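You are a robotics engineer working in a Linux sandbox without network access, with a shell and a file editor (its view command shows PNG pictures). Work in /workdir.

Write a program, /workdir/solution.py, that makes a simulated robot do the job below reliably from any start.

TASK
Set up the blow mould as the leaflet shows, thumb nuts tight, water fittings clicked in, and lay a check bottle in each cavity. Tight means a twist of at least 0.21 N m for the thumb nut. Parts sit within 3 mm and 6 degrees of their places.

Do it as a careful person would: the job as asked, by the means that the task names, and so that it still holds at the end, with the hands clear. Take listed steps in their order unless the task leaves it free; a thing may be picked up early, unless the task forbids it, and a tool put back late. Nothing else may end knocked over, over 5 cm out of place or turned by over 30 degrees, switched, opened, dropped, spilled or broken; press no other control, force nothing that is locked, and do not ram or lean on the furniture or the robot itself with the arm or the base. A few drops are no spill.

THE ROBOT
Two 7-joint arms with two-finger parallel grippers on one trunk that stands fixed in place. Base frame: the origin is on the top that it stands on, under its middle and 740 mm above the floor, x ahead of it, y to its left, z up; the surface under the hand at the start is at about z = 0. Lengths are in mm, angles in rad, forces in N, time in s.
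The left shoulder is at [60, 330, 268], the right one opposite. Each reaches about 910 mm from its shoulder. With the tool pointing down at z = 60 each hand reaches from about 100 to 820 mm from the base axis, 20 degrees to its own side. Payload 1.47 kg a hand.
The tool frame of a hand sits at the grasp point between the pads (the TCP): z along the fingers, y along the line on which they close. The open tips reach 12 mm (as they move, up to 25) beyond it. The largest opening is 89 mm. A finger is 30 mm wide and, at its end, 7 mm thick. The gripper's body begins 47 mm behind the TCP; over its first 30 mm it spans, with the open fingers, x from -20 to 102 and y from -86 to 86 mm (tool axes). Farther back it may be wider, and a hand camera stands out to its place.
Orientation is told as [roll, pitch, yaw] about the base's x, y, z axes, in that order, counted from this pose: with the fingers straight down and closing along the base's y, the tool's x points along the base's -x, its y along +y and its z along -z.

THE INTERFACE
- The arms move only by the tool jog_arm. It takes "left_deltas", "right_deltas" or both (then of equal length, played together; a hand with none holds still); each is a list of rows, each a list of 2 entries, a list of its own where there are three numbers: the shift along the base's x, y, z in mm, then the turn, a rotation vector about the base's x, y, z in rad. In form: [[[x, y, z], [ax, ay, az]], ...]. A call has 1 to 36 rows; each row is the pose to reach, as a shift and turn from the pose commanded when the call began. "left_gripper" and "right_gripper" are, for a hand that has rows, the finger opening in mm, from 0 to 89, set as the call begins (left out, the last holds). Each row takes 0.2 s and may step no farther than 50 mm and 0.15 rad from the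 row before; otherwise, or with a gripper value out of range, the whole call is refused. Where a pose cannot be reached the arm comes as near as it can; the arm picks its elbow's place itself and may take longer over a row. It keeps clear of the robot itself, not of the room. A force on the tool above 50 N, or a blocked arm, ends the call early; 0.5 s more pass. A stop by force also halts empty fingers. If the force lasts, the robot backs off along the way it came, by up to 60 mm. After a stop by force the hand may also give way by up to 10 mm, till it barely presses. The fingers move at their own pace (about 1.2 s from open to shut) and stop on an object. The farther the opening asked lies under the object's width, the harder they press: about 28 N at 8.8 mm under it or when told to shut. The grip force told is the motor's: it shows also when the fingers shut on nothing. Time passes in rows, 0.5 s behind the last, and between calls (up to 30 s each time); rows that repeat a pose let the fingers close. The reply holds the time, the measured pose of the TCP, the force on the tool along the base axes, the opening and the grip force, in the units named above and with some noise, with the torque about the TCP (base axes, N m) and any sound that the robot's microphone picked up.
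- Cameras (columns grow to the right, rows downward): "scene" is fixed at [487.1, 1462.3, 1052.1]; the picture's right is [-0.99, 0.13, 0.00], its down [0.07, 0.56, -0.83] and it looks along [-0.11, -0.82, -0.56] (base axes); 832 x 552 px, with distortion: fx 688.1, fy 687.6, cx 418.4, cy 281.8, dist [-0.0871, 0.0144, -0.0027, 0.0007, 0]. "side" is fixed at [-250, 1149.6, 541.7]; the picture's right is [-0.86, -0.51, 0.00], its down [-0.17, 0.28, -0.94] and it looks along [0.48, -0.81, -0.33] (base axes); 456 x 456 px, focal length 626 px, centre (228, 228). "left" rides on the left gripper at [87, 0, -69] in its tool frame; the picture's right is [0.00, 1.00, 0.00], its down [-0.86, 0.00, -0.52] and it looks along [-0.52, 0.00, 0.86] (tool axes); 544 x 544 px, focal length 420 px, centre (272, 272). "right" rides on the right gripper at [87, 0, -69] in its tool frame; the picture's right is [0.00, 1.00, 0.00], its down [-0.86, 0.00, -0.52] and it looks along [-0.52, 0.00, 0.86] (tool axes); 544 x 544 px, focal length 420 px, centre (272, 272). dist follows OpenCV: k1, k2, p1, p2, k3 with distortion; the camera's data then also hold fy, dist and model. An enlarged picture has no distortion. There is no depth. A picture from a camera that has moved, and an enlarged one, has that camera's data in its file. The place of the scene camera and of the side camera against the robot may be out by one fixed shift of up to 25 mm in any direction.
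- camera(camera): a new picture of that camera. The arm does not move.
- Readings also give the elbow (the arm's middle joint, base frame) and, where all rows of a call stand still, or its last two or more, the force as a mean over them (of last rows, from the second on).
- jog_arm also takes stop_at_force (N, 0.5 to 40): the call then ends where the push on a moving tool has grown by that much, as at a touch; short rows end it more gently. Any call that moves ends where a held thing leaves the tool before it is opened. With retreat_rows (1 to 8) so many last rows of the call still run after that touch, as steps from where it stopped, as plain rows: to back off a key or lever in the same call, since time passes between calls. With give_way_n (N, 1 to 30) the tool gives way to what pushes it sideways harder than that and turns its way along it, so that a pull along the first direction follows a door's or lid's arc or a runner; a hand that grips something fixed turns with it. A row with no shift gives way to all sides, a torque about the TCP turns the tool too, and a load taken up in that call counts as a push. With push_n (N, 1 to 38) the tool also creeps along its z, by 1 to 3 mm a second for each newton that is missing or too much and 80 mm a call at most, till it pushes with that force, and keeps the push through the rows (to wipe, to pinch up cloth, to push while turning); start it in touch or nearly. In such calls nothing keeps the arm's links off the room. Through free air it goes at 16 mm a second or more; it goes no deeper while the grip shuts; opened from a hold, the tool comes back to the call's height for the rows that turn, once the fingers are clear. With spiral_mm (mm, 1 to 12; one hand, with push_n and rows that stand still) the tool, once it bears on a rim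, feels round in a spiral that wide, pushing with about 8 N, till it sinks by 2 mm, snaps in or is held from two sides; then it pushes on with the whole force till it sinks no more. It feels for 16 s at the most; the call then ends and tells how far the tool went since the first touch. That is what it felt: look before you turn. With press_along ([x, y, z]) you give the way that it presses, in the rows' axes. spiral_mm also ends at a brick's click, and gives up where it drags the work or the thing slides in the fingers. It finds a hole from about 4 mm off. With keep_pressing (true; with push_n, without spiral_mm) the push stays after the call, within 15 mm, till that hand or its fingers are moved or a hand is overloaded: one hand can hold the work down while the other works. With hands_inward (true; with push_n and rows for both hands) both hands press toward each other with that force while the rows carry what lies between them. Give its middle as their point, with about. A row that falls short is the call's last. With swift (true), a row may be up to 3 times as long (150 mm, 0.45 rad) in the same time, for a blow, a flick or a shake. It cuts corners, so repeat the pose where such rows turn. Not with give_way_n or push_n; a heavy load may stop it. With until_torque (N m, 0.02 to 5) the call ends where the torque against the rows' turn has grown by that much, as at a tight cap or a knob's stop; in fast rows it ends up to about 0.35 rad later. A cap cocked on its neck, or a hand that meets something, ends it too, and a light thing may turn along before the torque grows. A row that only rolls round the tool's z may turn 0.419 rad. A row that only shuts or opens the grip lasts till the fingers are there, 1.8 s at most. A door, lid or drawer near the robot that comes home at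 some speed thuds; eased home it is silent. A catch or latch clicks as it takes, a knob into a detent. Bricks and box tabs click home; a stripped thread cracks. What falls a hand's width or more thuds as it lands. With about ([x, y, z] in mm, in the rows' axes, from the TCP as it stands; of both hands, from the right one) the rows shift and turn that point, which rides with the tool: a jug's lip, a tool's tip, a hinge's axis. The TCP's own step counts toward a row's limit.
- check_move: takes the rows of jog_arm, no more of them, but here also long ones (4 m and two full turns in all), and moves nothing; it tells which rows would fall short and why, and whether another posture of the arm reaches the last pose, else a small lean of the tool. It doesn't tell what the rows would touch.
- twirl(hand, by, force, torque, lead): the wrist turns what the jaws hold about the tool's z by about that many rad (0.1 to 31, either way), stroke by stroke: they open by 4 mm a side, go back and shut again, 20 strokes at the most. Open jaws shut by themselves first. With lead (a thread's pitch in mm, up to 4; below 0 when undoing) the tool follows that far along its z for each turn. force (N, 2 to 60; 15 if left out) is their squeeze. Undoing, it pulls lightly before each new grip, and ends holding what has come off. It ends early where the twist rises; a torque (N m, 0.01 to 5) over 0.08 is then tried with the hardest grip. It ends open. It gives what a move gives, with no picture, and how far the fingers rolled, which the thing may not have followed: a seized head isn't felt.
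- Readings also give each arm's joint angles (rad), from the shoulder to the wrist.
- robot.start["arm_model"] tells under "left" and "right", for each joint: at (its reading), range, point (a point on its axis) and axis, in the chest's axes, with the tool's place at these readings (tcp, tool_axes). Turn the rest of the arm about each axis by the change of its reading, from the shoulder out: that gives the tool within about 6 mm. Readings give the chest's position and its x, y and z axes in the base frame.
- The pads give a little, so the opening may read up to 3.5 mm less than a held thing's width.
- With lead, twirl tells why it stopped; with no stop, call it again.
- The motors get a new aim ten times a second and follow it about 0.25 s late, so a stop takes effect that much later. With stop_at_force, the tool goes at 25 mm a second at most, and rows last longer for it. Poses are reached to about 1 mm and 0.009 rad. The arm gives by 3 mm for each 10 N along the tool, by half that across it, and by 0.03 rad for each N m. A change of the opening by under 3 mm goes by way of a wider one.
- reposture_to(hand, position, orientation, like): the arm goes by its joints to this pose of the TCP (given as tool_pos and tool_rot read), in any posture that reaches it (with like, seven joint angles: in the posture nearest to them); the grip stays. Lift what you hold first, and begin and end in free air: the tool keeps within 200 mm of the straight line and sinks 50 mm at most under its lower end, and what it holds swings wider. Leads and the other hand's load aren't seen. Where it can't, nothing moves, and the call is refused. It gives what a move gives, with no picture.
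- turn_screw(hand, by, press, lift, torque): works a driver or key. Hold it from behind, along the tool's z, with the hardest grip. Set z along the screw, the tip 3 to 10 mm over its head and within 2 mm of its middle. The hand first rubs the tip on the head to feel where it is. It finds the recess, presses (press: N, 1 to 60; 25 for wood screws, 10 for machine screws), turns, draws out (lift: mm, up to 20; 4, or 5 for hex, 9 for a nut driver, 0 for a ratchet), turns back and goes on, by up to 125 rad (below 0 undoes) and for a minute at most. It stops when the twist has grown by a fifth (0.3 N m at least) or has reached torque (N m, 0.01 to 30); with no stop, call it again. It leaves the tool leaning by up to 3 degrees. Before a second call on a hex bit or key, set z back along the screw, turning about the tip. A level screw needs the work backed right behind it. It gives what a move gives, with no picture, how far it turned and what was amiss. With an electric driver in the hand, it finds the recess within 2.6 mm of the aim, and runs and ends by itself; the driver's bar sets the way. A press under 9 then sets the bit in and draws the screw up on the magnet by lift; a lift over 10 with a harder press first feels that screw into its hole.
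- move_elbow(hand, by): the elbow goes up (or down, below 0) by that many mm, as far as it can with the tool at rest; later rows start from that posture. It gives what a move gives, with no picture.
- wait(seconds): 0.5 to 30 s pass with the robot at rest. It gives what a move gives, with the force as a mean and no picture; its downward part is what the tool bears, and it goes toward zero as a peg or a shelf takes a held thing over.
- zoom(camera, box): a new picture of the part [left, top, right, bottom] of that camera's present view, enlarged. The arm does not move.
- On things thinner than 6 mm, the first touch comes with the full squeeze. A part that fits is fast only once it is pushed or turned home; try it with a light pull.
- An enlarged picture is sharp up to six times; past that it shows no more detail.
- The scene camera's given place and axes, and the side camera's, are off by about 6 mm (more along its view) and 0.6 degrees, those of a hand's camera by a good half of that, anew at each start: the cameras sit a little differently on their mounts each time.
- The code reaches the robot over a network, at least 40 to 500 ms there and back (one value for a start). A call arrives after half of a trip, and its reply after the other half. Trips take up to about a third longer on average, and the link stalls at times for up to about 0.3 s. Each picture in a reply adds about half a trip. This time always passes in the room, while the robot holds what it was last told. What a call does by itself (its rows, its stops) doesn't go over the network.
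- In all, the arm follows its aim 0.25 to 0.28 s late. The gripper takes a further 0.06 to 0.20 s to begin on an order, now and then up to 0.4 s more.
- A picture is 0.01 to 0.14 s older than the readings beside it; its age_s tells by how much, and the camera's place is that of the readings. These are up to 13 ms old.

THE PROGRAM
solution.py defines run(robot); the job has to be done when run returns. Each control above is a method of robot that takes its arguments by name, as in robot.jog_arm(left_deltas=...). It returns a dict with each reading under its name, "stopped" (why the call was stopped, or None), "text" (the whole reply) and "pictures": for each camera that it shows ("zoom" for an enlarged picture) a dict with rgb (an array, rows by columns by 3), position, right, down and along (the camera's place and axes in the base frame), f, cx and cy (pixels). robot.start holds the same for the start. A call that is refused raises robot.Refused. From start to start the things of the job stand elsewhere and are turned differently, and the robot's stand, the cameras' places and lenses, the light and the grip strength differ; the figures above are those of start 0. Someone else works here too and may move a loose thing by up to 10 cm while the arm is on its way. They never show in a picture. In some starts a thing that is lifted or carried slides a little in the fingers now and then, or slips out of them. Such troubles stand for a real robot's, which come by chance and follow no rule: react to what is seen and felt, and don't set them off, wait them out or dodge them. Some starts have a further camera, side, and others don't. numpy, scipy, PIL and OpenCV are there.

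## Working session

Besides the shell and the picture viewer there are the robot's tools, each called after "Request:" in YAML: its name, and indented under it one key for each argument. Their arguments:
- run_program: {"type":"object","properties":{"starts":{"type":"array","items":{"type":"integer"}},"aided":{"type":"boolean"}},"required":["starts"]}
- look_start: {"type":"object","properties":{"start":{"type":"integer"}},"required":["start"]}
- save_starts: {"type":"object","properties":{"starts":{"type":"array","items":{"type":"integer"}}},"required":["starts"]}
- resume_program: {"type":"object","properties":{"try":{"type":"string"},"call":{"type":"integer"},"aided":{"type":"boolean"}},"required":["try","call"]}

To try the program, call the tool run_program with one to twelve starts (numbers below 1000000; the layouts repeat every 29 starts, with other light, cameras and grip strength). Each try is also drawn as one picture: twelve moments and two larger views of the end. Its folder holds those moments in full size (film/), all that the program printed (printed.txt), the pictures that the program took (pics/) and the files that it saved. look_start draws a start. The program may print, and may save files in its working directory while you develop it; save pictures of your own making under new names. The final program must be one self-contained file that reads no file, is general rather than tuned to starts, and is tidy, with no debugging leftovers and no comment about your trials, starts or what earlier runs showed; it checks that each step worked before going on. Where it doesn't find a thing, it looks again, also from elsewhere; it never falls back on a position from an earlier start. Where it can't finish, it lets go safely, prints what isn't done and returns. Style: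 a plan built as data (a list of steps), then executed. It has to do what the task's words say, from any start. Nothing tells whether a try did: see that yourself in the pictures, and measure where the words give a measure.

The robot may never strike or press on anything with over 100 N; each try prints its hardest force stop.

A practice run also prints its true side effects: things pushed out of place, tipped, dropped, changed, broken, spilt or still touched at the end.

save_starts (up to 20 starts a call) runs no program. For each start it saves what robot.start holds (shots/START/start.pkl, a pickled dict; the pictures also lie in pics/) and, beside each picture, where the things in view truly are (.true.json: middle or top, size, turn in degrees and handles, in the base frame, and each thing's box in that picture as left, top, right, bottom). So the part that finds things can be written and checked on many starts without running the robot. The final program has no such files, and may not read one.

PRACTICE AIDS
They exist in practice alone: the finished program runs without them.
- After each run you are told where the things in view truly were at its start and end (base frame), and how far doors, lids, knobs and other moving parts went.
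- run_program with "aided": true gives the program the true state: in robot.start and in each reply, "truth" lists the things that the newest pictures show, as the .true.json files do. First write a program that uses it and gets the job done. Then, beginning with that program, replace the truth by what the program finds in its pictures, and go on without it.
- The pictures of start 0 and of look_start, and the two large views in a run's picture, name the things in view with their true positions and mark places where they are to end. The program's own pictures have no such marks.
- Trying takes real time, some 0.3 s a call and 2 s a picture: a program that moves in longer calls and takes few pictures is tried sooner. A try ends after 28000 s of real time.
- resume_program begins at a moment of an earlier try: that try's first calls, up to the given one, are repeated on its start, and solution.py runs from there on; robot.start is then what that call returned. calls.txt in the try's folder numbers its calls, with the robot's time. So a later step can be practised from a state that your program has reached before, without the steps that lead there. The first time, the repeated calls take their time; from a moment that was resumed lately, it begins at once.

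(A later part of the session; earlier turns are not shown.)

```bash
cd /workdir && ls && ls dev dev/src runs | head -150 && wc -l dev/src/*.py && df -h . | tail -1 && cat dev/build.py dev/x_work.py
```

```text
dev
pics
runs
shots
solution.py
start0
v
dev:
ba.py
base.py
build.py
ed.py
gt.py
kin.py
lib.py
m1.py
m2.py
m3.py
m4.py
measure.py
mont.py
ortho.py
plot.py
src
src_023
src_028
src_029
src_034
src_035
t_arm.py
t_as2.py
t_as3.py
t_as4.py
t_as5.py
t_aside.py
t_col.py
t_drop.py
t_dshow.py
t_g2.py
t_grasp.py
t_id.py
t_leaf.py
t_plan.py
t_probe.py
t_probe2.py
t_ray.py
t_route.py
t_self.py
t_show.py
t_tmp.py
t_tmp2.py
t_tmp3.py
t_tmp4.py
t_top.py
t_unex.py
t_v.py
truth.py
x_drop.py
x_log.py
x_probe.py
x_probe2.py
x_self.py
x_survey.py
x_t.py
x_work.py

dev/src:
10_geometry.py
20_things.py
30_fit.py
35_search.py
40_arm.py
50_rig.py
60_look.py
70_grasp.py
80_work.py
90_plan.py
95_run.py

runs:
003_start3
004_start0
005_start0
006_start0
007_start3
007_start4
008_start29
008_start30
008_start31
008_start32
008_start33
008_start34
008_start35
008_start36
008_start37
008_start38
008_start39
008_start40
009_start41
009_start42
009_start43
009_start44
009_start45
009_start46
009_start47
009_start48
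009_start49
010_start50
010_start51
010_start52
010_start53
010_start54
010_start55
010_start56
010_start57
011_start0
012_start0
013_start0
014_start0
015_start0
016_start0
017_start0
017_start2
018_start0
019_start0
020_start14
020_start19
020_start3
020_start4
020_start5
020_start7
021_start18
021_start4
022_start11
022_start14
022_start18
022_start25
022_start26
022_start27
022_start4
022_start5
023_start17
023_start2
023_start20
023_start6
024_start0
025_start0
025_start2
025_start3
025_start5
026_start2
026_start6
027_start2
027_start6
028_start14
028_start3
028_start4
   247 dev/src/10_geometry.py
   139 dev/src/20_things.py
   230 dev/src/30_fit.py
   250 dev/src/35_search.py
   139 dev/src/40_arm.py
   345 dev/src/50_rig.py
   300 dev/src/60_look.py
   234 dev/src/70_grasp.py
   325 dev/src/80_work.py
    40 dev/src/90_plan.py
    15 dev/src/95_run.py
  2264 total
/dev/vda        252G  3.3G   78G   5% /
import glob,sys
def source(): return '\n\n'.join(open(f).read().rstrip('\n')+'\n' for f in sorted(glob.glob('/workdir/dev/src/*.py')))
if __name__=='__main__':
    s=source()
    if len(sys.argv)>1: s+="\nexec(open('/workdir/dev/%s').read())\n"%sys.argv[1]
    open('/workdir/solution.py','w').write(s); print(len(s.split('\n')),'lines')
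exec(open('/workdir/dev/x_log.py').read())
import resource,traceback,re,sys,io
VERB=open('verbose.txt','w')
def vp(*a): print(*a,file=VERB,flush=True)
NC=[0]; TRUTH={}
class Spy:
    def __init__(s,r): s.r=r; s.start=r.start; s.Refused=r.Refused
    def __getattr__(s,n):
        f=getattr(s.r,n)
        def g(**k):
            try: out=f(**k)
            except s.Refused as e:
                r=W[0].rig; vp('   REFUSED',n,r.hand,'from',r.joints(),r.tool()[:3,3],'to',np.array(k.get('like',0)),np.array(k.get('position',0)),'gap',r.gap,'held',r.held and r.held.kind.name,e); raise
            NC[0]+=1
            if 'truth' in out: TRUTH['now']=out['truth']
            if n in('jog_arm','twirl','reposture_to'):
                h=W[0].rig.hand; d=k.get(h+'_deltas'); opts={a:b for a,b in k.items() if not a.endswith('_deltas') and a not in('like','orientation','position','hand')}
                extra=[l.replace('the force on the tool changed by as much as was asked; the commanded pose now lies on the row\'s line, as far along as the tool got','touch') for l in out['text'].split('\n') if l.strip() and 'joints allow' not in l and not l.startswith(HANDS[h=='left']+'_') and not re.match(r'(t|left_\w+( angles)?|right_\w+( angles)?|chest \w+):',l)]
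                vp('   #%d'%NC[0],n[:5],h[0],np.round(d[-1][0],1) if d else '',len(d) if d else '',opts or '','->',np.array(out[h+'_tool_pos']),'E',(np.array(out[h+'_tool_pos'])-(W[0].rig.aim[:3,3]+d[-1][0] if d else k.get('position',out[h+'_tool_pos']))).round(1),'F',np.array(out[h+'_contact_force']),'gap',out[h+'_finger_gap'],' | '.join(extra)[:400])
            return out
        return g
W=[]
def wrap(cls,name,after):
    f=getattr(cls,name)
    def g(self,*a,**k):
        pre=self.rig.grasp.copy() if self.rig.grasp is not None else None; t=time.time()
        r=f(self,*a,**k); after(self,a,r,pre,time.time()-t); return r
    setattr(cls,name,g)
def tilt(p): return np.degrees(np.arccos(np.clip(-p[2,2],-1,1)))
def a_direct(s,a,m,pre,t):
    if m: vp(' move',s.kind.name,s.thing.middle.round(),'w%.0f'%m.grip.width,'%s c%.1f(%.1f %.1f %.1f) tilt %.0f->%.0f open %.0f tip %s end %s %.0fs'%(m.hand,m.cost,m.grip.cost,m.start.cost,m.end.cost,tilt(m.start.place@m.grip.pose),tilt(m.end.place@m.grip.pose),m.start.opening-m.grip.width,(m.grip.pose[:3,3]+tip(m.grip.width)*m.grip.pose[:3,2]).round(0),m.end.place[:3,3].round(0),t))
wrap(Planner,'direct',a_direct)
wrap(Planner,'shove',lambda s,a,m,pre,t: print(' SHOVE',s.kind.name,s.thing.middle.round(),m and (m.hand,'c%.1f'%m.cost,m.start[:3,3].round(),(m.end-m.start)[:3,3].round(),'tilt %.0f'%tilt(m.start)),'%.0fs'%t))
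_fm=Eyes.follow_moved
def fm(s,views):
    before={t:t.pose for t in s.room.things}; _fm(s,views)
    for t,p in before.items():
        if t not in s.room.things: vp('  FORGOT',t.kind.name,t.middle.round(),'views',[v.n for v in views])
        elif t.pose is not p: vp('  FOLLOWED',t.kind.name,(t.pose-p)[:3,3].round(),'%.2f'%yaw_of(t.pose@inv(p)),'views',[v.n for v in views])
Eyes.follow_moved=fm
def a_sight(s,a,r,pre,t):
    vp('  sight v%d'%r.views[0].n,a[0].kind.name,'shift',r.middle-a[0].middle,'turn %.3f'%mismatch(r.kind,r.pose,a[0].pose)[1],'merit %.2f'%r.merit); LOG.setdefault('sights',[]).append((r.views[0].n,r.kind.name,a[0].pose,r.pose,[(x.kind.name,x.pose) for x in s.room.besides(a[0])]))
wrap(Eyes,'sight',a_sight)
_agree=agreement; LAST=[]
def agreement(*a,**k):
    r=_agree(*a,**k); LAST.append(r); del LAST[:-3]; return r
_cg=Eyes.check_grasp
def true_near(th):
    c=[t for t in TRUTH.get('now') or [] if t.get('name')==th.kind.name and 'centre' in t]
    if not c: return None
    return min(c,key=lambda t:norm(np.array(t['centre'])-th.middle))
def cg(s):
    pre=s.rig.grasp.copy(); th=s.rig.held; room=[(x.kind.name,x.pose) for x in s.room.besides(th)]
    try: _cg(s)
    finally:
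        tool=LASTV[0].tool; d=inv(s.rig.grasp)@pre; m=apply(inv(pre),th.shape.middle); t=true_near(th)
        tr='' if not t else 'true slide %s tilt %s'%(apply(inv(tool),t['centre'])-m,t.get('tilt'))
        p1=tool@inv(s.rig.grasp)
        vp('  grasp v%d'%(len(LOG['views'])-1),th.kind.name,'slide',apply(d,m)-m,'turn',(rotvec(d[:3,:3])*1000).round(),'agree %.2f'%_agree(th.shape,p1,[LASTV[0]],s.room.besides(th)),tr); LOG.setdefault('grasps',[]).append((len(LOG['views'])-1,th.kind.name,tool@inv(pre),p1,room))
Eyes.check_grasp=cg
LASTV=[None]; _v2=Rig.view
def v2(s,*a,**k): LASTV[0]=_v2(s,*a,**k); return LASTV[0]
Rig.view=v2
_ms=Eyes.measure
def ms(s,th,views=()):
    p0=th.pose; r=_ms(s,th,views); t=true_near(th); m0=apply(p0,th.shape.middle)
    vp('  measure v%d'%(len(LOG['views'])-1),th.kind.name,'off',th.middle-m0,'turn %.3f'%mismatch(th.kind,th.pose,p0)[1],'merit %.2f'%r,'' if not t else 'true off %s tilt %s'%(t['centre']-m0,t.get('tilt')))
    LOG.setdefault('sights',[]).append((len(LOG['views'])-1,th.kind.name,p0,th.pose,[(x.kind.name,x.pose) for x in s.room.besides(th)])); return r
Eyes.measure=ms
wrap(Worker,'feel_for_bottle',lambda s,a,r,pre,t: vp('  feel',r,'excess %.1f'%(a[1].pose[2,3]-s.goal(a[0])[2,3])))
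wrap(Eyes,'mould_error',lambda s,a,r,pre,t: vp('  mould v%d'%(len(LOG['views'])-1),'vs own',apply(r@s.mould.pose@inv(s.mould_for[s.rig.hand]),a[0])-a[0],'vs mean',apply(r,a[0])-a[0],'yaw %.1f'%(1000*yaw_of(r)),'agree %.2f'%LAST[-1]))
_print=print
def print(*a,**k):
    if 'file' in k: return _print(*a,**k)
    vp(*a)
    if not str(a[0]).startswith('  identify'): _print('#%d'%NC[0],*a,**k)
_co=Worker.carry_out
def snap(w): pickle.dump(dict(room=[(x.kind.name,x.pose,x.placed,x.merit) for x in w.room.things],cams={h:vars(c) for h,c in w.rig.cameras.items()},mf=w.eyes.mould_for,bench=w.eyes.bench,aims=w.rig.aims,hand=w.rig.hand,parked=w.rig.parked,fitted={k:w.room.things.index(t) for k,t in w.fitted.items()},start={k:W[1][k] for k in('arm_model','chest position')},call=NC[0],tool=w.rig.tool()),open('snap%d.pkl'%NC[0],'wb'))
def co(s,step):
    if 'surveyed' not in LOG: LOG['surveyed']=[(x.kind.name,x.pose) for x in s.room.things]; LOG['bench']=s.eyes.bench
    vp('== STEP',step.name,'call',NC[0],'real %.0f'%(time.time()-T0)); snap(s); _co(s,step)
Worker.carry_out=co
_init=Worker.__init__
def init(s,robot):
    W.append(s); W.append(robot.start)
    import os
    if 'arm_model' not in robot.start or robot.start['t']>1:
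        kinds={k.name:k for k in (*SMALL_KINDS,BAR,MOULD,TRAY,BAR_REST,LEAFLET,ARM_COLUMN,POLE)}
        d=pickle.load(open(open('/workdir/dev/resume.txt').read().strip(),'rb')); robot.start={**robot.start,**d['start']}; W[1]=robot.start
        robot.start['pictures']={h:dict(position=[0,0,0],right=X,down=Y,along=Z) for h in HANDS}
        _init(s,robot); s.room.things[:]=[Thing(kinds[n],p,placed=pl,merit=m) for n,p,pl,m in d['room']]
        for h,c in d['cams'].items(): vars(s.rig.cameras[h]).update(c)
        s.eyes.mould=s.room.all_of(MOULD)[0]; s.eyes.mould_for=d['mf']; s.eyes.bench=d['bench']; s.rig.hand=d['hand']; s.rig.parked=set(); NC[0]=d['call']
        s.fitted={k:s.room.things[i] for k,i in d['fitted'].items()}; s.eyes.survey=lambda:None; s.fastened=set(s.fitted)
        co0=Worker.carry_out; Worker.carry_out=lambda self,st: None if st.name in self.fitted else co0(self,st)
    else: _init(s,robot)
Worker.__init__=init
_run=run
def run(robot):
    try: _run(Spy(robot))
    except Exception: print(traceback.format_exc())
    finally: save(W[0].rig)
    _print(' '*1200); _print('fitted',len(W[0].fitted),'calls',NC[0],'views',len(LOG['views']),'real %.0f cpu %.0f mem %d'%(time.time()-T0,time.process_time(),resource.getrusage(0).ru_maxrss/1000))
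```

```bash
cd /workdir && cat dev/src/10_geometry.py dev/src/20_things.py
```

```text
"""Set up the blow mould as its leaflet shows. Lengths in mm, angles in rad, forces in N.

The hand cameras are calibrated on the mould. Every thing is then found by fitting the edges of
its model to pictures, and the same models keep the hands clear of the room. PLAN, at the end,
lists the steps.
"""
import contextlib
import functools
import itertools
import warnings
from collections import namedtuple
from dataclasses import dataclass

import cv2
import numpy as np
from numpy.lib.stride_tricks import sliding_window_view
from numpy.linalg import inv, norm
from scipy.optimize import least_squares
from scipy.spatial.transform import Rotation

X, Y, Z = np.eye(3)
HANDS = ("left", "right")
warnings.filterwarnings("ignore", "Gimbal lock")    # a level hand has many sets of angles, and any will do


class Trouble(Exception):
    """Something did not go as it should."""


class Refusal(Trouble):
    """The robot refused a call, and did not move."""


# ---------------------------------------------------------------- poses

def turn(rotvec):
    return Rotation.from_rotvec(rotvec).as_matrix()


def rotvec(matrix):
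    return Rotation.from_matrix(matrix).as_rotvec()


def frame(origin=(0, 0, 0), axes=np.eye(3)):
    pose = np.eye(4)
    pose[:3, :3], pose[:3, 3] = axes, origin
    return pose


def apply(pose, points):
    """Points moved by a pose, or by each of a stack of poses."""
    moved = np.asarray(points, float) @ np.swapaxes(pose[..., :3, :3], -1, -2)
    return moved + (pose[:3, 3] if pose.ndim == 2 else pose[..., None, :3, 3])


def shifted(pose, by):
    pose = pose.copy()
    pose[..., :3, 3] += by
    return pose


def trail(pose, way, lengths):
    """A stack of copies of a pose, shifted along a direction by each of the lengths."""
    return shifted(np.tile(pose, (len(lengths), 1, 1)), np.outer(lengths, way))


def turned(pose, by, about):
    spin = turn(by)
    return frame(about + spin @ (pose[:3, 3] - about), spin @ pose[:3, :3])


def between(a, b, share=0.5):
    spin = rotvec(b[:3, :3] @ a[:3, :3].T)
    return shifted(turned(a, share * spin, a[:3, 3]), share * (b - a)[:3, 3])


def unit(v):
    v = np.asarray(v, float)
    return v / np.maximum(norm(v, axis=-1, keepdims=True), 1e-9)


def angle(a, b):
    return float(np.arccos(np.clip(unit(a) @ unit(b), -1, 1)))


def swing(a, b):
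    """The shortest rotation vector that takes direction a to direction b."""
    axis = np.cross(a, b)
    if norm(axis) < 1e-9:
        axis = np.cross(a, X if abs(a[0]) < 0.9 else Y)
    return unit(axis) * angle(a, b)


def yaw_of(pose):
    return float(np.arctan2(pose[1, 0], pose[0, 0]))


def grid(xs, ys, zs):
    return np.stack(np.meshgrid(xs, ys, zs, indexing="ij"), -1).reshape(-1, 3).astype(float)


def steps(low, high, pitch):
    return np.linspace(low, high, int(np.ceil((high - low) / pitch)) + 1)


def sphere(count):
    """Evenly spread directions."""
    k = np.arange(count)
    z, t = 1 - (2 * k + 1) / count, k * np.pi * (3 - np.sqrt(5))
    return np.column_stack([np.sqrt(1 - z ** 2) * np.cos(t), np.sqrt(1 - z ** 2) * np.sin(t), z])


def circle(count):
    return (np.arange(count) + 0.5) * 2 * np.pi / count


# ---------------------------------------------------------------- shapes

def line(a, b, pitch):
    """Points along a straight edge, each followed by its direction."""
    a, b = np.asarray(a, float), np.asarray(b, float)
    count = max(1, round(norm(b - a) / pitch))
    points = a + np.outer((np.arange(count) + 0.5) / count, b - a)
    return np.hstack([points, np.tile(unit(b - a), (count, 1))])


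def ring(centre, radius, pitch, u=X, v=Y):
    t = circle(max(12, round(2 * np.pi * radius / pitch)))[:, None]
    return np.hstack([centre + radius * (np.cos(t) * u + np.sin(t) * v), np.cos(t) * v - np.sin(t) * u])


class Box:
    def __init__(self, xs, ys, zs):
        self.low, self.high = np.sort([xs, ys, zs]).T.astype(float)
        self.corners = grid(xs, ys, zs)

    def distance(self, points):
        over = np.maximum(self.low - points, points - self.high)
        a, b, c = over[..., 0], over[..., 1], over[..., 2]
        outside = np.sqrt(np.maximum(a, 0) ** 2 + np.maximum(b, 0) ** 2 + np.maximum(c, 0) ** 2)
        return outside + np.minimum(np.maximum(np.maximum(a, b), c), 0)

    def edges(self, pitch):
        return [line(a, b, pitch) for a, b in itertools.combinations(self.corners, 2) if (a != b).sum() == 1]

    def limbs(self, eye, pitch):
        return []

    def skin(self, pitch):
        points = grid(*(steps(a, b, pitch) for a, b in zip(self.low, self.high)))
        return points[self.distance(points) > -1e-6]


class Cone:
    """A cylinder or truncated cone from height h0 (radius r0) to h1 (radius r1) along an axis."""

    def __init__(self, h0, h1, r0, r1=None, at=(0, 0, 0), axis=Z):
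        self.h0, self.h1, self.r0, self.r1 = h0, h1, r0, r0 if r1 is None else r1
        self.at, self.axis, self.u, self.v = np.asarray(at, float), axis, np.roll(axis, 1), np.roll(axis, 2)
        self.ends = [(self.at + self.h0 * axis, self.r0), (self.at + self.h1 * axis, self.r1)]
        self.corners = np.vstack(self.edges(2.5))[:, :3]

    def distance(self, points):
        d = points - self.at
        h = d @ self.axis
        radial = np.hypot(d @ self.u, d @ self.v) - np.interp(h, (self.h0, self.h1), (self.r0, self.r1))
        axial = np.maximum(self.h0 - h, h - self.h1)
        return np.hypot(np.maximum(radial, 0), np.maximum(axial, 0)) + np.minimum(np.maximum(radial, axial), 0)

    def edges(self, pitch):
        return [ring(centre, radius, pitch, self.u, self.v) for centre, radius in self.ends]

    def limbs(self, eye, pitch):
        """The two lines along which the mantle turns away from the eye."""
        d = eye - self.at
        radius = self.r0 + (self.r1 - self.r0) * (d @ self.axis - self.h0) / (self.h1 - self.h0)
        off_axis = np.hypot(d @ self.u, d @ self.v)
        if abs(radius) >= off_axis:
            return []
        middle, half = np.arctan2(d @ self.v, d @ self.u), np.arccos(radius / off_axis)
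        ways = [np.cos(t) * self.u + np.sin(t) * self.v for t in (middle - half, middle + half)]
        return [line(*(centre + r * way for centre, r in self.ends), pitch) for way in ways]

    def skin(self, pitch):
        heights = steps(self.h0, self.h1, pitch)
        radii = np.interp(heights, (self.h0, self.h1), (self.r0, self.r1))
        return np.vstack([ring(self.at + h * self.axis, r, pitch, self.u, self.v)[:, :3]
                          for h, r in zip(heights, radii)])


def lathe(profile, **where):
    """Cones through the (height, radius) points of a profile."""
    return [Cone(h0, h1, r0, r1, **where) for (h0, r0), (h1, r1) in zip(profile, profile[1:]) if h1 > h0]


class Shape:
    """Solids less hollows, with the edges that a camera can see of them."""

    def __init__(self, solids, hollows=(), marks=(), pitch=2.0, clear=False):
        self.solids, self.hollows, self.pitch, self.clear = solids, hollows, pitch, clear
        self.corners = np.vstack([s.corners for s in solids])
        self.low, self.high = self.corners.min(0), self.corners.max(0)
        self.middle = (self.low + self.high) / 2
        self.radius = norm(self.corners - self.middle, axis=1).max()
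        edges = np.vstack([e for piece in (*solids, *hollows) for e in piece.edges(pitch)])
        edges = edges[np.unique(edges[:, :3].round(2), axis=0, return_index=True)[1]]
        self.creases = np.vstack([edges[self.is_crease(edges)], *marks])
        self.skin = np.vstack([s.skin(max(3.0, 1.5 * pitch)) for s in solids])
        self.skin = self.skin[self.distance(self.skin) < 0.05]

    def bulk_distance(self, points):
        return np.minimum.reduce([s.distance(points) for s in self.solids])

    def distance(self, points):
        d = self.bulk_distance(points)
        for hollow in self.hollows:
            d = np.maximum(d, -hollow.distance(points))
        return d

    def is_crease(self, edges):
        u = unit(np.cross(edges[:, 3:], (0.31, 0.53, 0.79)))[:, None]
        v, t = np.cross(edges[:, None, 3:], u), circle(48)[:, None]
        filled = (self.distance(edges[:, None, :3] + 0.15 * (np.cos(t) * u + np.sin(t) * v)) < 0).mean(1)
        return (abs(filled - 0.5) > 0.08) & (abs(filled - 0.5) < 0.45)

    def hides(self, points, eye):
        """Which points the shape hides from the eye, all in its own frame."""
        ways = unit(eye - points)
        nearest = ((self.middle - points) * ways).sum(1)
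        near = norm(points + nearest[:, None] * ways - self.middle, axis=1) < self.radius + 0.1
        hidden = np.zeros(len(points), bool)
        along = np.maximum(0.4, nearest - self.radius)
        end = np.minimum(nearest + self.radius, norm(eye - points, axis=1))
        active = np.flatnonzero(near & (along < end))
        while len(active):
            d = self.distance(points[active] + along[active, None] * ways[active])
            hidden[active] = d < -0.02
            along[active] += np.maximum(d, np.minimum(0.6 * along[active], 2.5))
            active = active[~hidden[active] & (along[active] < end[active])]
        return hidden

    def outline(self, eye):
        """The edge points, with their directions, that an eye in the shape's frame sees."""
        edges = np.vstack([self.creases, *(e for s in self.solids for e in s.limbs(eye, self.pitch))])
        if self.clear:
            edges = edges[~self.hides(edges[:, :3], 2 * edges[:, :3] - eye)]
        return edges[~self.hides(edges[:, :3], eye)]
# ---------------------------------------------------------------- the things of the job

SIDES = (1, -1)
MOULD_TOP, POCKET_FLOOR, POCKET_END, POCKET_Y = 40.0, 24.6, 68.1, 67.9
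STUD_X, STUD_TOP, PORT_X, GUIDE_X, HOLE_Y = 68.1, 58.2, -80.0, 28.0, 128.0
INSERT_HEIGHT, INSERT_WIDTH, STEP_HEIGHT = 38.0, 55.9, 15.5

# A way to take hold: the jaws' closing axis, the width, and points that lie midway between the faces.
Hold = namedtuple("Hold", "axis width patch")


@dataclass(eq=False)
class Kind:
    name: str
    shape: Shape
    colour: str = "grey"
    count: int = 1
    holds: tuple = ()
    likes: tuple = (np.eye(4),)     # the turns that leave it looking the same
    rests: tuple = ()               # its directions that may point up where it is let go, the usual one first
    is_round: bool = False
    berth: float = 0.0              # the room to leave around it


@dataclass(eq=False)
class Thing:
    kind: Kind
    pose: np.ndarray
    views: tuple = ()
    merit: float = 0.0
    placed: bool = False
    rechecked: bool = False     # it was doubted once, and then found in the same place

    @property
    def shape(self):
        return self.kind.shape

    @property
    def middle(self):
        return apply(self.pose, self.shape.middle)

    @property
    def is_level(self):
        """Whether it rests in its usual way."""
        return abs((self.pose[:3, :3] @ self.kind.rests[0])[2] - 1) < 0.003


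def bore(low, high, radius, **where):
    """A hole with a rim at each end."""
    return [Cone(low, high, radius, **where), Cone(low - 0.3, high + 0.3, radius, **where)]


def insert_kind(name, colour, block, step, cavity, flat_ends):
    sides, length = (-INSERT_WIDTH / 2, INSERT_WIDTH / 2), 2 * max(map(abs, block))
    solids = [Box(xs, sides, (0, height)) for xs, height in ((block, INSERT_HEIGHT), (step, STEP_HEIGHT)) if xs]
    where = dict(at=Z * INSERT_HEIGHT, axis=X)
    mouths = [Cone(x - 0.3, x + 0.3, r, **where) for x, r in cavity if x in block]
    lips = [line((a, s * r, INSERT_HEIGHT), (b, s * q, INSERT_HEIGHT), 2)
            for (a, r), (b, q) in zip(cavity, cavity[1:]) for s in SIDES]
    across = grid(steps(*block, 2), [0], steps(0, INSERT_HEIGHT, 2))
    along = grid([0], steps(*sides, 2), steps(0, STEP_HEIGHT - 1, 2))
    holds = tuple(hold for s in SIDES for hold in (Hold(s * Y, INSERT_WIDTH, across), Hold(s * X, length, along)))
    likes = (np.eye(4),) if step else (np.eye(4), frame(axes=turn(Z * np.pi)))
    return Kind(name, Shape(solids, lathe(cavity, **where) + mouths, lips), colour, 2, holds, likes,
                (Z, *(-end for end in flat_ends), -Z))


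def round_kind(name, colour, count, profile, hollows, gripped, rests, **looks):
    """A kind that is turned about its z axis. gripped gives the width of each stretch by which it may be held."""
    holds = tuple(Hold(Y, width, grid([0], [0], steps(*stretch, 1))) for stretch, width in gripped.items())
    length, end = profile[-1][0], min(profile[0][1], profile[-1][1])
    if length < 60:
        holds += (Hold(Z, length, np.vstack([ring(Z * length / 2, r, 1)[:, :3] for r in (end / 3, end)])),)
    likes = tuple(frame(axes=turn(Z * t)) for t in np.arange(24) * np.pi / 12)
    return Kind(name, Shape(lathe(profile), hollows, **{"pitch": 1.0, **looks}), colour, count, holds, likes,
                rests, True)


def fitting_kind(colour):
    profile = [(0, 3.8), (0.9, 4.7), (11, 4.7), (11, 8.87), (16, 8.87), (16, 8.45), (35.9, 8.45)]
    return round_kind(f"{colour} water fitting", colour, 1, profile, bore(20, 35.9, 2.9), {(17, 35): 17.0, (1, 10): 9.4},
                      (Z, X))


def mould_shape():
    solids = [Box((-100, 100), (-150, 150), (0, MOULD_TOP)), Box((-70, 70), (-170, 170), (0, 8))]
    hollows, marks = [], []
    for s in SIDES:
        solids += lathe([(MOULD_TOP, 3.8), (STUD_TOP - 1.7, 3.8), (STUD_TOP, 2.9)], at=(s * STUD_X, 0, 0))
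        solids += [Cone(8, 12.5, 7.3, at=(x, s * 161, 0)) for x in (-50, 50)]
        across = (s * POCKET_Y - 28.5, s * POCKET_Y + 28.5)
        hollows += [Box((-POCKET_END, POCKET_END), across, (POCKET_FLOOR, z)) for z in (MOULD_TOP, MOULD_TOP + 1)]
        for x, radius in ((GUIDE_X, 6.1), (-GUIDE_X, 6.1), (PORT_X, 5.1)):
            hollows += bore(25, MOULD_TOP, radius, at=(x, s * HOLE_Y, 0))
        marks += [ring(np.array([PORT_X, s * HOLE_Y, MOULD_TOP]), radius, 2) for radius in (9.5, 13.8)]
    return Shape(solids, hollows, marks, pitch=3.0)


def tray_shape():
    solids = [Box((-120, 120), (-105, 105), (0, 18))]
    solids += [Box((40, 84), (y - 2.6, y + 2.6), (18, 24.5)) for y in (-59, -21, 21, 59)]
    solids += [Cone(18, 26, 2.7, at=(-80, y, 0)) for y in (26, 78)]
    holes = [(-24.5, y, 6.2) for y in (-78, -26, 26, 78)] + [(-80, y, 5.2) for y in (-78, -26)]
    return Shape(solids, [c for x, y, r in holes for c in bore(6, 18, r, at=(x, y, 0))], pitch=3.0)


BASE = insert_kind("base insert", "orange", (-2.86, 18.85), (-18.85, -2.86),
                   [(10.7, 0), (10.7, 19.5), (15.3, 24), (18.85, 24)], [X])
NECK = insert_kind("neck insert", "grey", (-23.35, 7.4), (7.4, 23.35),
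                   [(-23.35, 24.3), (-14.9, 17), (4.25, 17), (4.25, 10.9), (7.4, 10.9)], [-X])
BODY = insert_kind("body insert", "grey", (-24.9, 24.9), None, [(-24.9, 23.9), (24.9, 23.9)], [X, -X])
BAR = Kind("clamp bar", Shape([Box((-15, 15), (-105, 105), (-4, 4))], bore(-4, 4, 4.9),
                              [ring(Z * z, 4.9, 0.6) for z in (-4, 4)], pitch=3.0), "grey", 2,
           tuple(Hold(X, 30.0, grid([0], y + steps(-16, 16, 2), steps(-4, 4, 1))) for y in (0, 30)),
           tuple(frame(axes=turn(axis * np.pi)) for axis in (0 * Z, X, Y, Z)), (Z, -Z))
NUT = round_kind("thumb nut", "brass", 2, [(0, 8), (4, 8), (4, 13.7), (14, 13.7)], bore(0, 14, 4.4),
                 {(4, 14): 27.4}, (Z, unit(Z + X), X, -Z))
PIN = round_kind("guide pin", "grey", 2, [(0, 4.8), (1, 5.8), (12.8, 5.8), (12.8, 9.9), (16.8, 9.9), (16.8, 6.95),
                                          (51.5, 6.95), (55.2, 4.7)], [], {(18, 51): 14.0, (1, 12): 11.6}, (Z, X),
                 marks=[ring(Z * 55.2, 4.7, 0.5)])
BUSH = round_kind("guide bush", "brass", 2, [(0, 4.8), (1.1, 5.85), (12.9, 5.85), (12.9, 9.9), (34.9, 9.9)],
                  bore(15, 34.9, 7.25), {(13, 35): 20.0, (1, 12): 11.7}, (Z, X))
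BLUE, RED = fitting_kind("blue"), fitting_kind("red")
BOTTLE = round_kind("check bottle", "clear", 2, [(0, 19), (4.6, 23.2), (58.9, 23.2), (65.5, 16.6), (84.5, 16.6)], [],
                    {(15, 55): 46.7, (71, 84): 35.0}, (X,), pitch=2.0, clear=True)
INSERTS = (BASE, NECK, BODY)
SMALL_KINDS = (*INSERTS, NUT, PIN, BUSH, BLUE, RED, BOTTLE)

MOULD = Kind("mould", mould_shape())
TRAY = Kind("tray", tray_shape())
BAR_REST = Kind("bar rest", Shape([Box((-55, 55), (s * 65, s * 75), (0, 12)) for s in SIDES]
                                  + [Box((-5.5, 5.5), (-65, 65), (0, 5))], pitch=3.0))
LEAFLET = Kind("leaflet", Shape([Box((0, 3), (-210, 210), (0, 300))], pitch=8.0), berth=4)
LEAFLET_LEAN = turn(Y * np.radians(30))
ARM_COLUMN = Kind("arm column", Shape([Cone(0, 9, 63), Cone(9, 268, 46), Box((-112, -40), (-26, 26), (12, 56))],
                                      pitch=8.0), berth=4)
POLE = Kind("camera pole", Shape([Cone(0, 55, 49), Cone(55, 90, 36), Box((-130, 66), (-32, 32), (85, 110)),
                                  Box((-75, 20), (-20, 20), (110, 350)), Box((-170, -25), (-20, 20), (350, 900))],
                                 pitch=8.0), berth=9)
```

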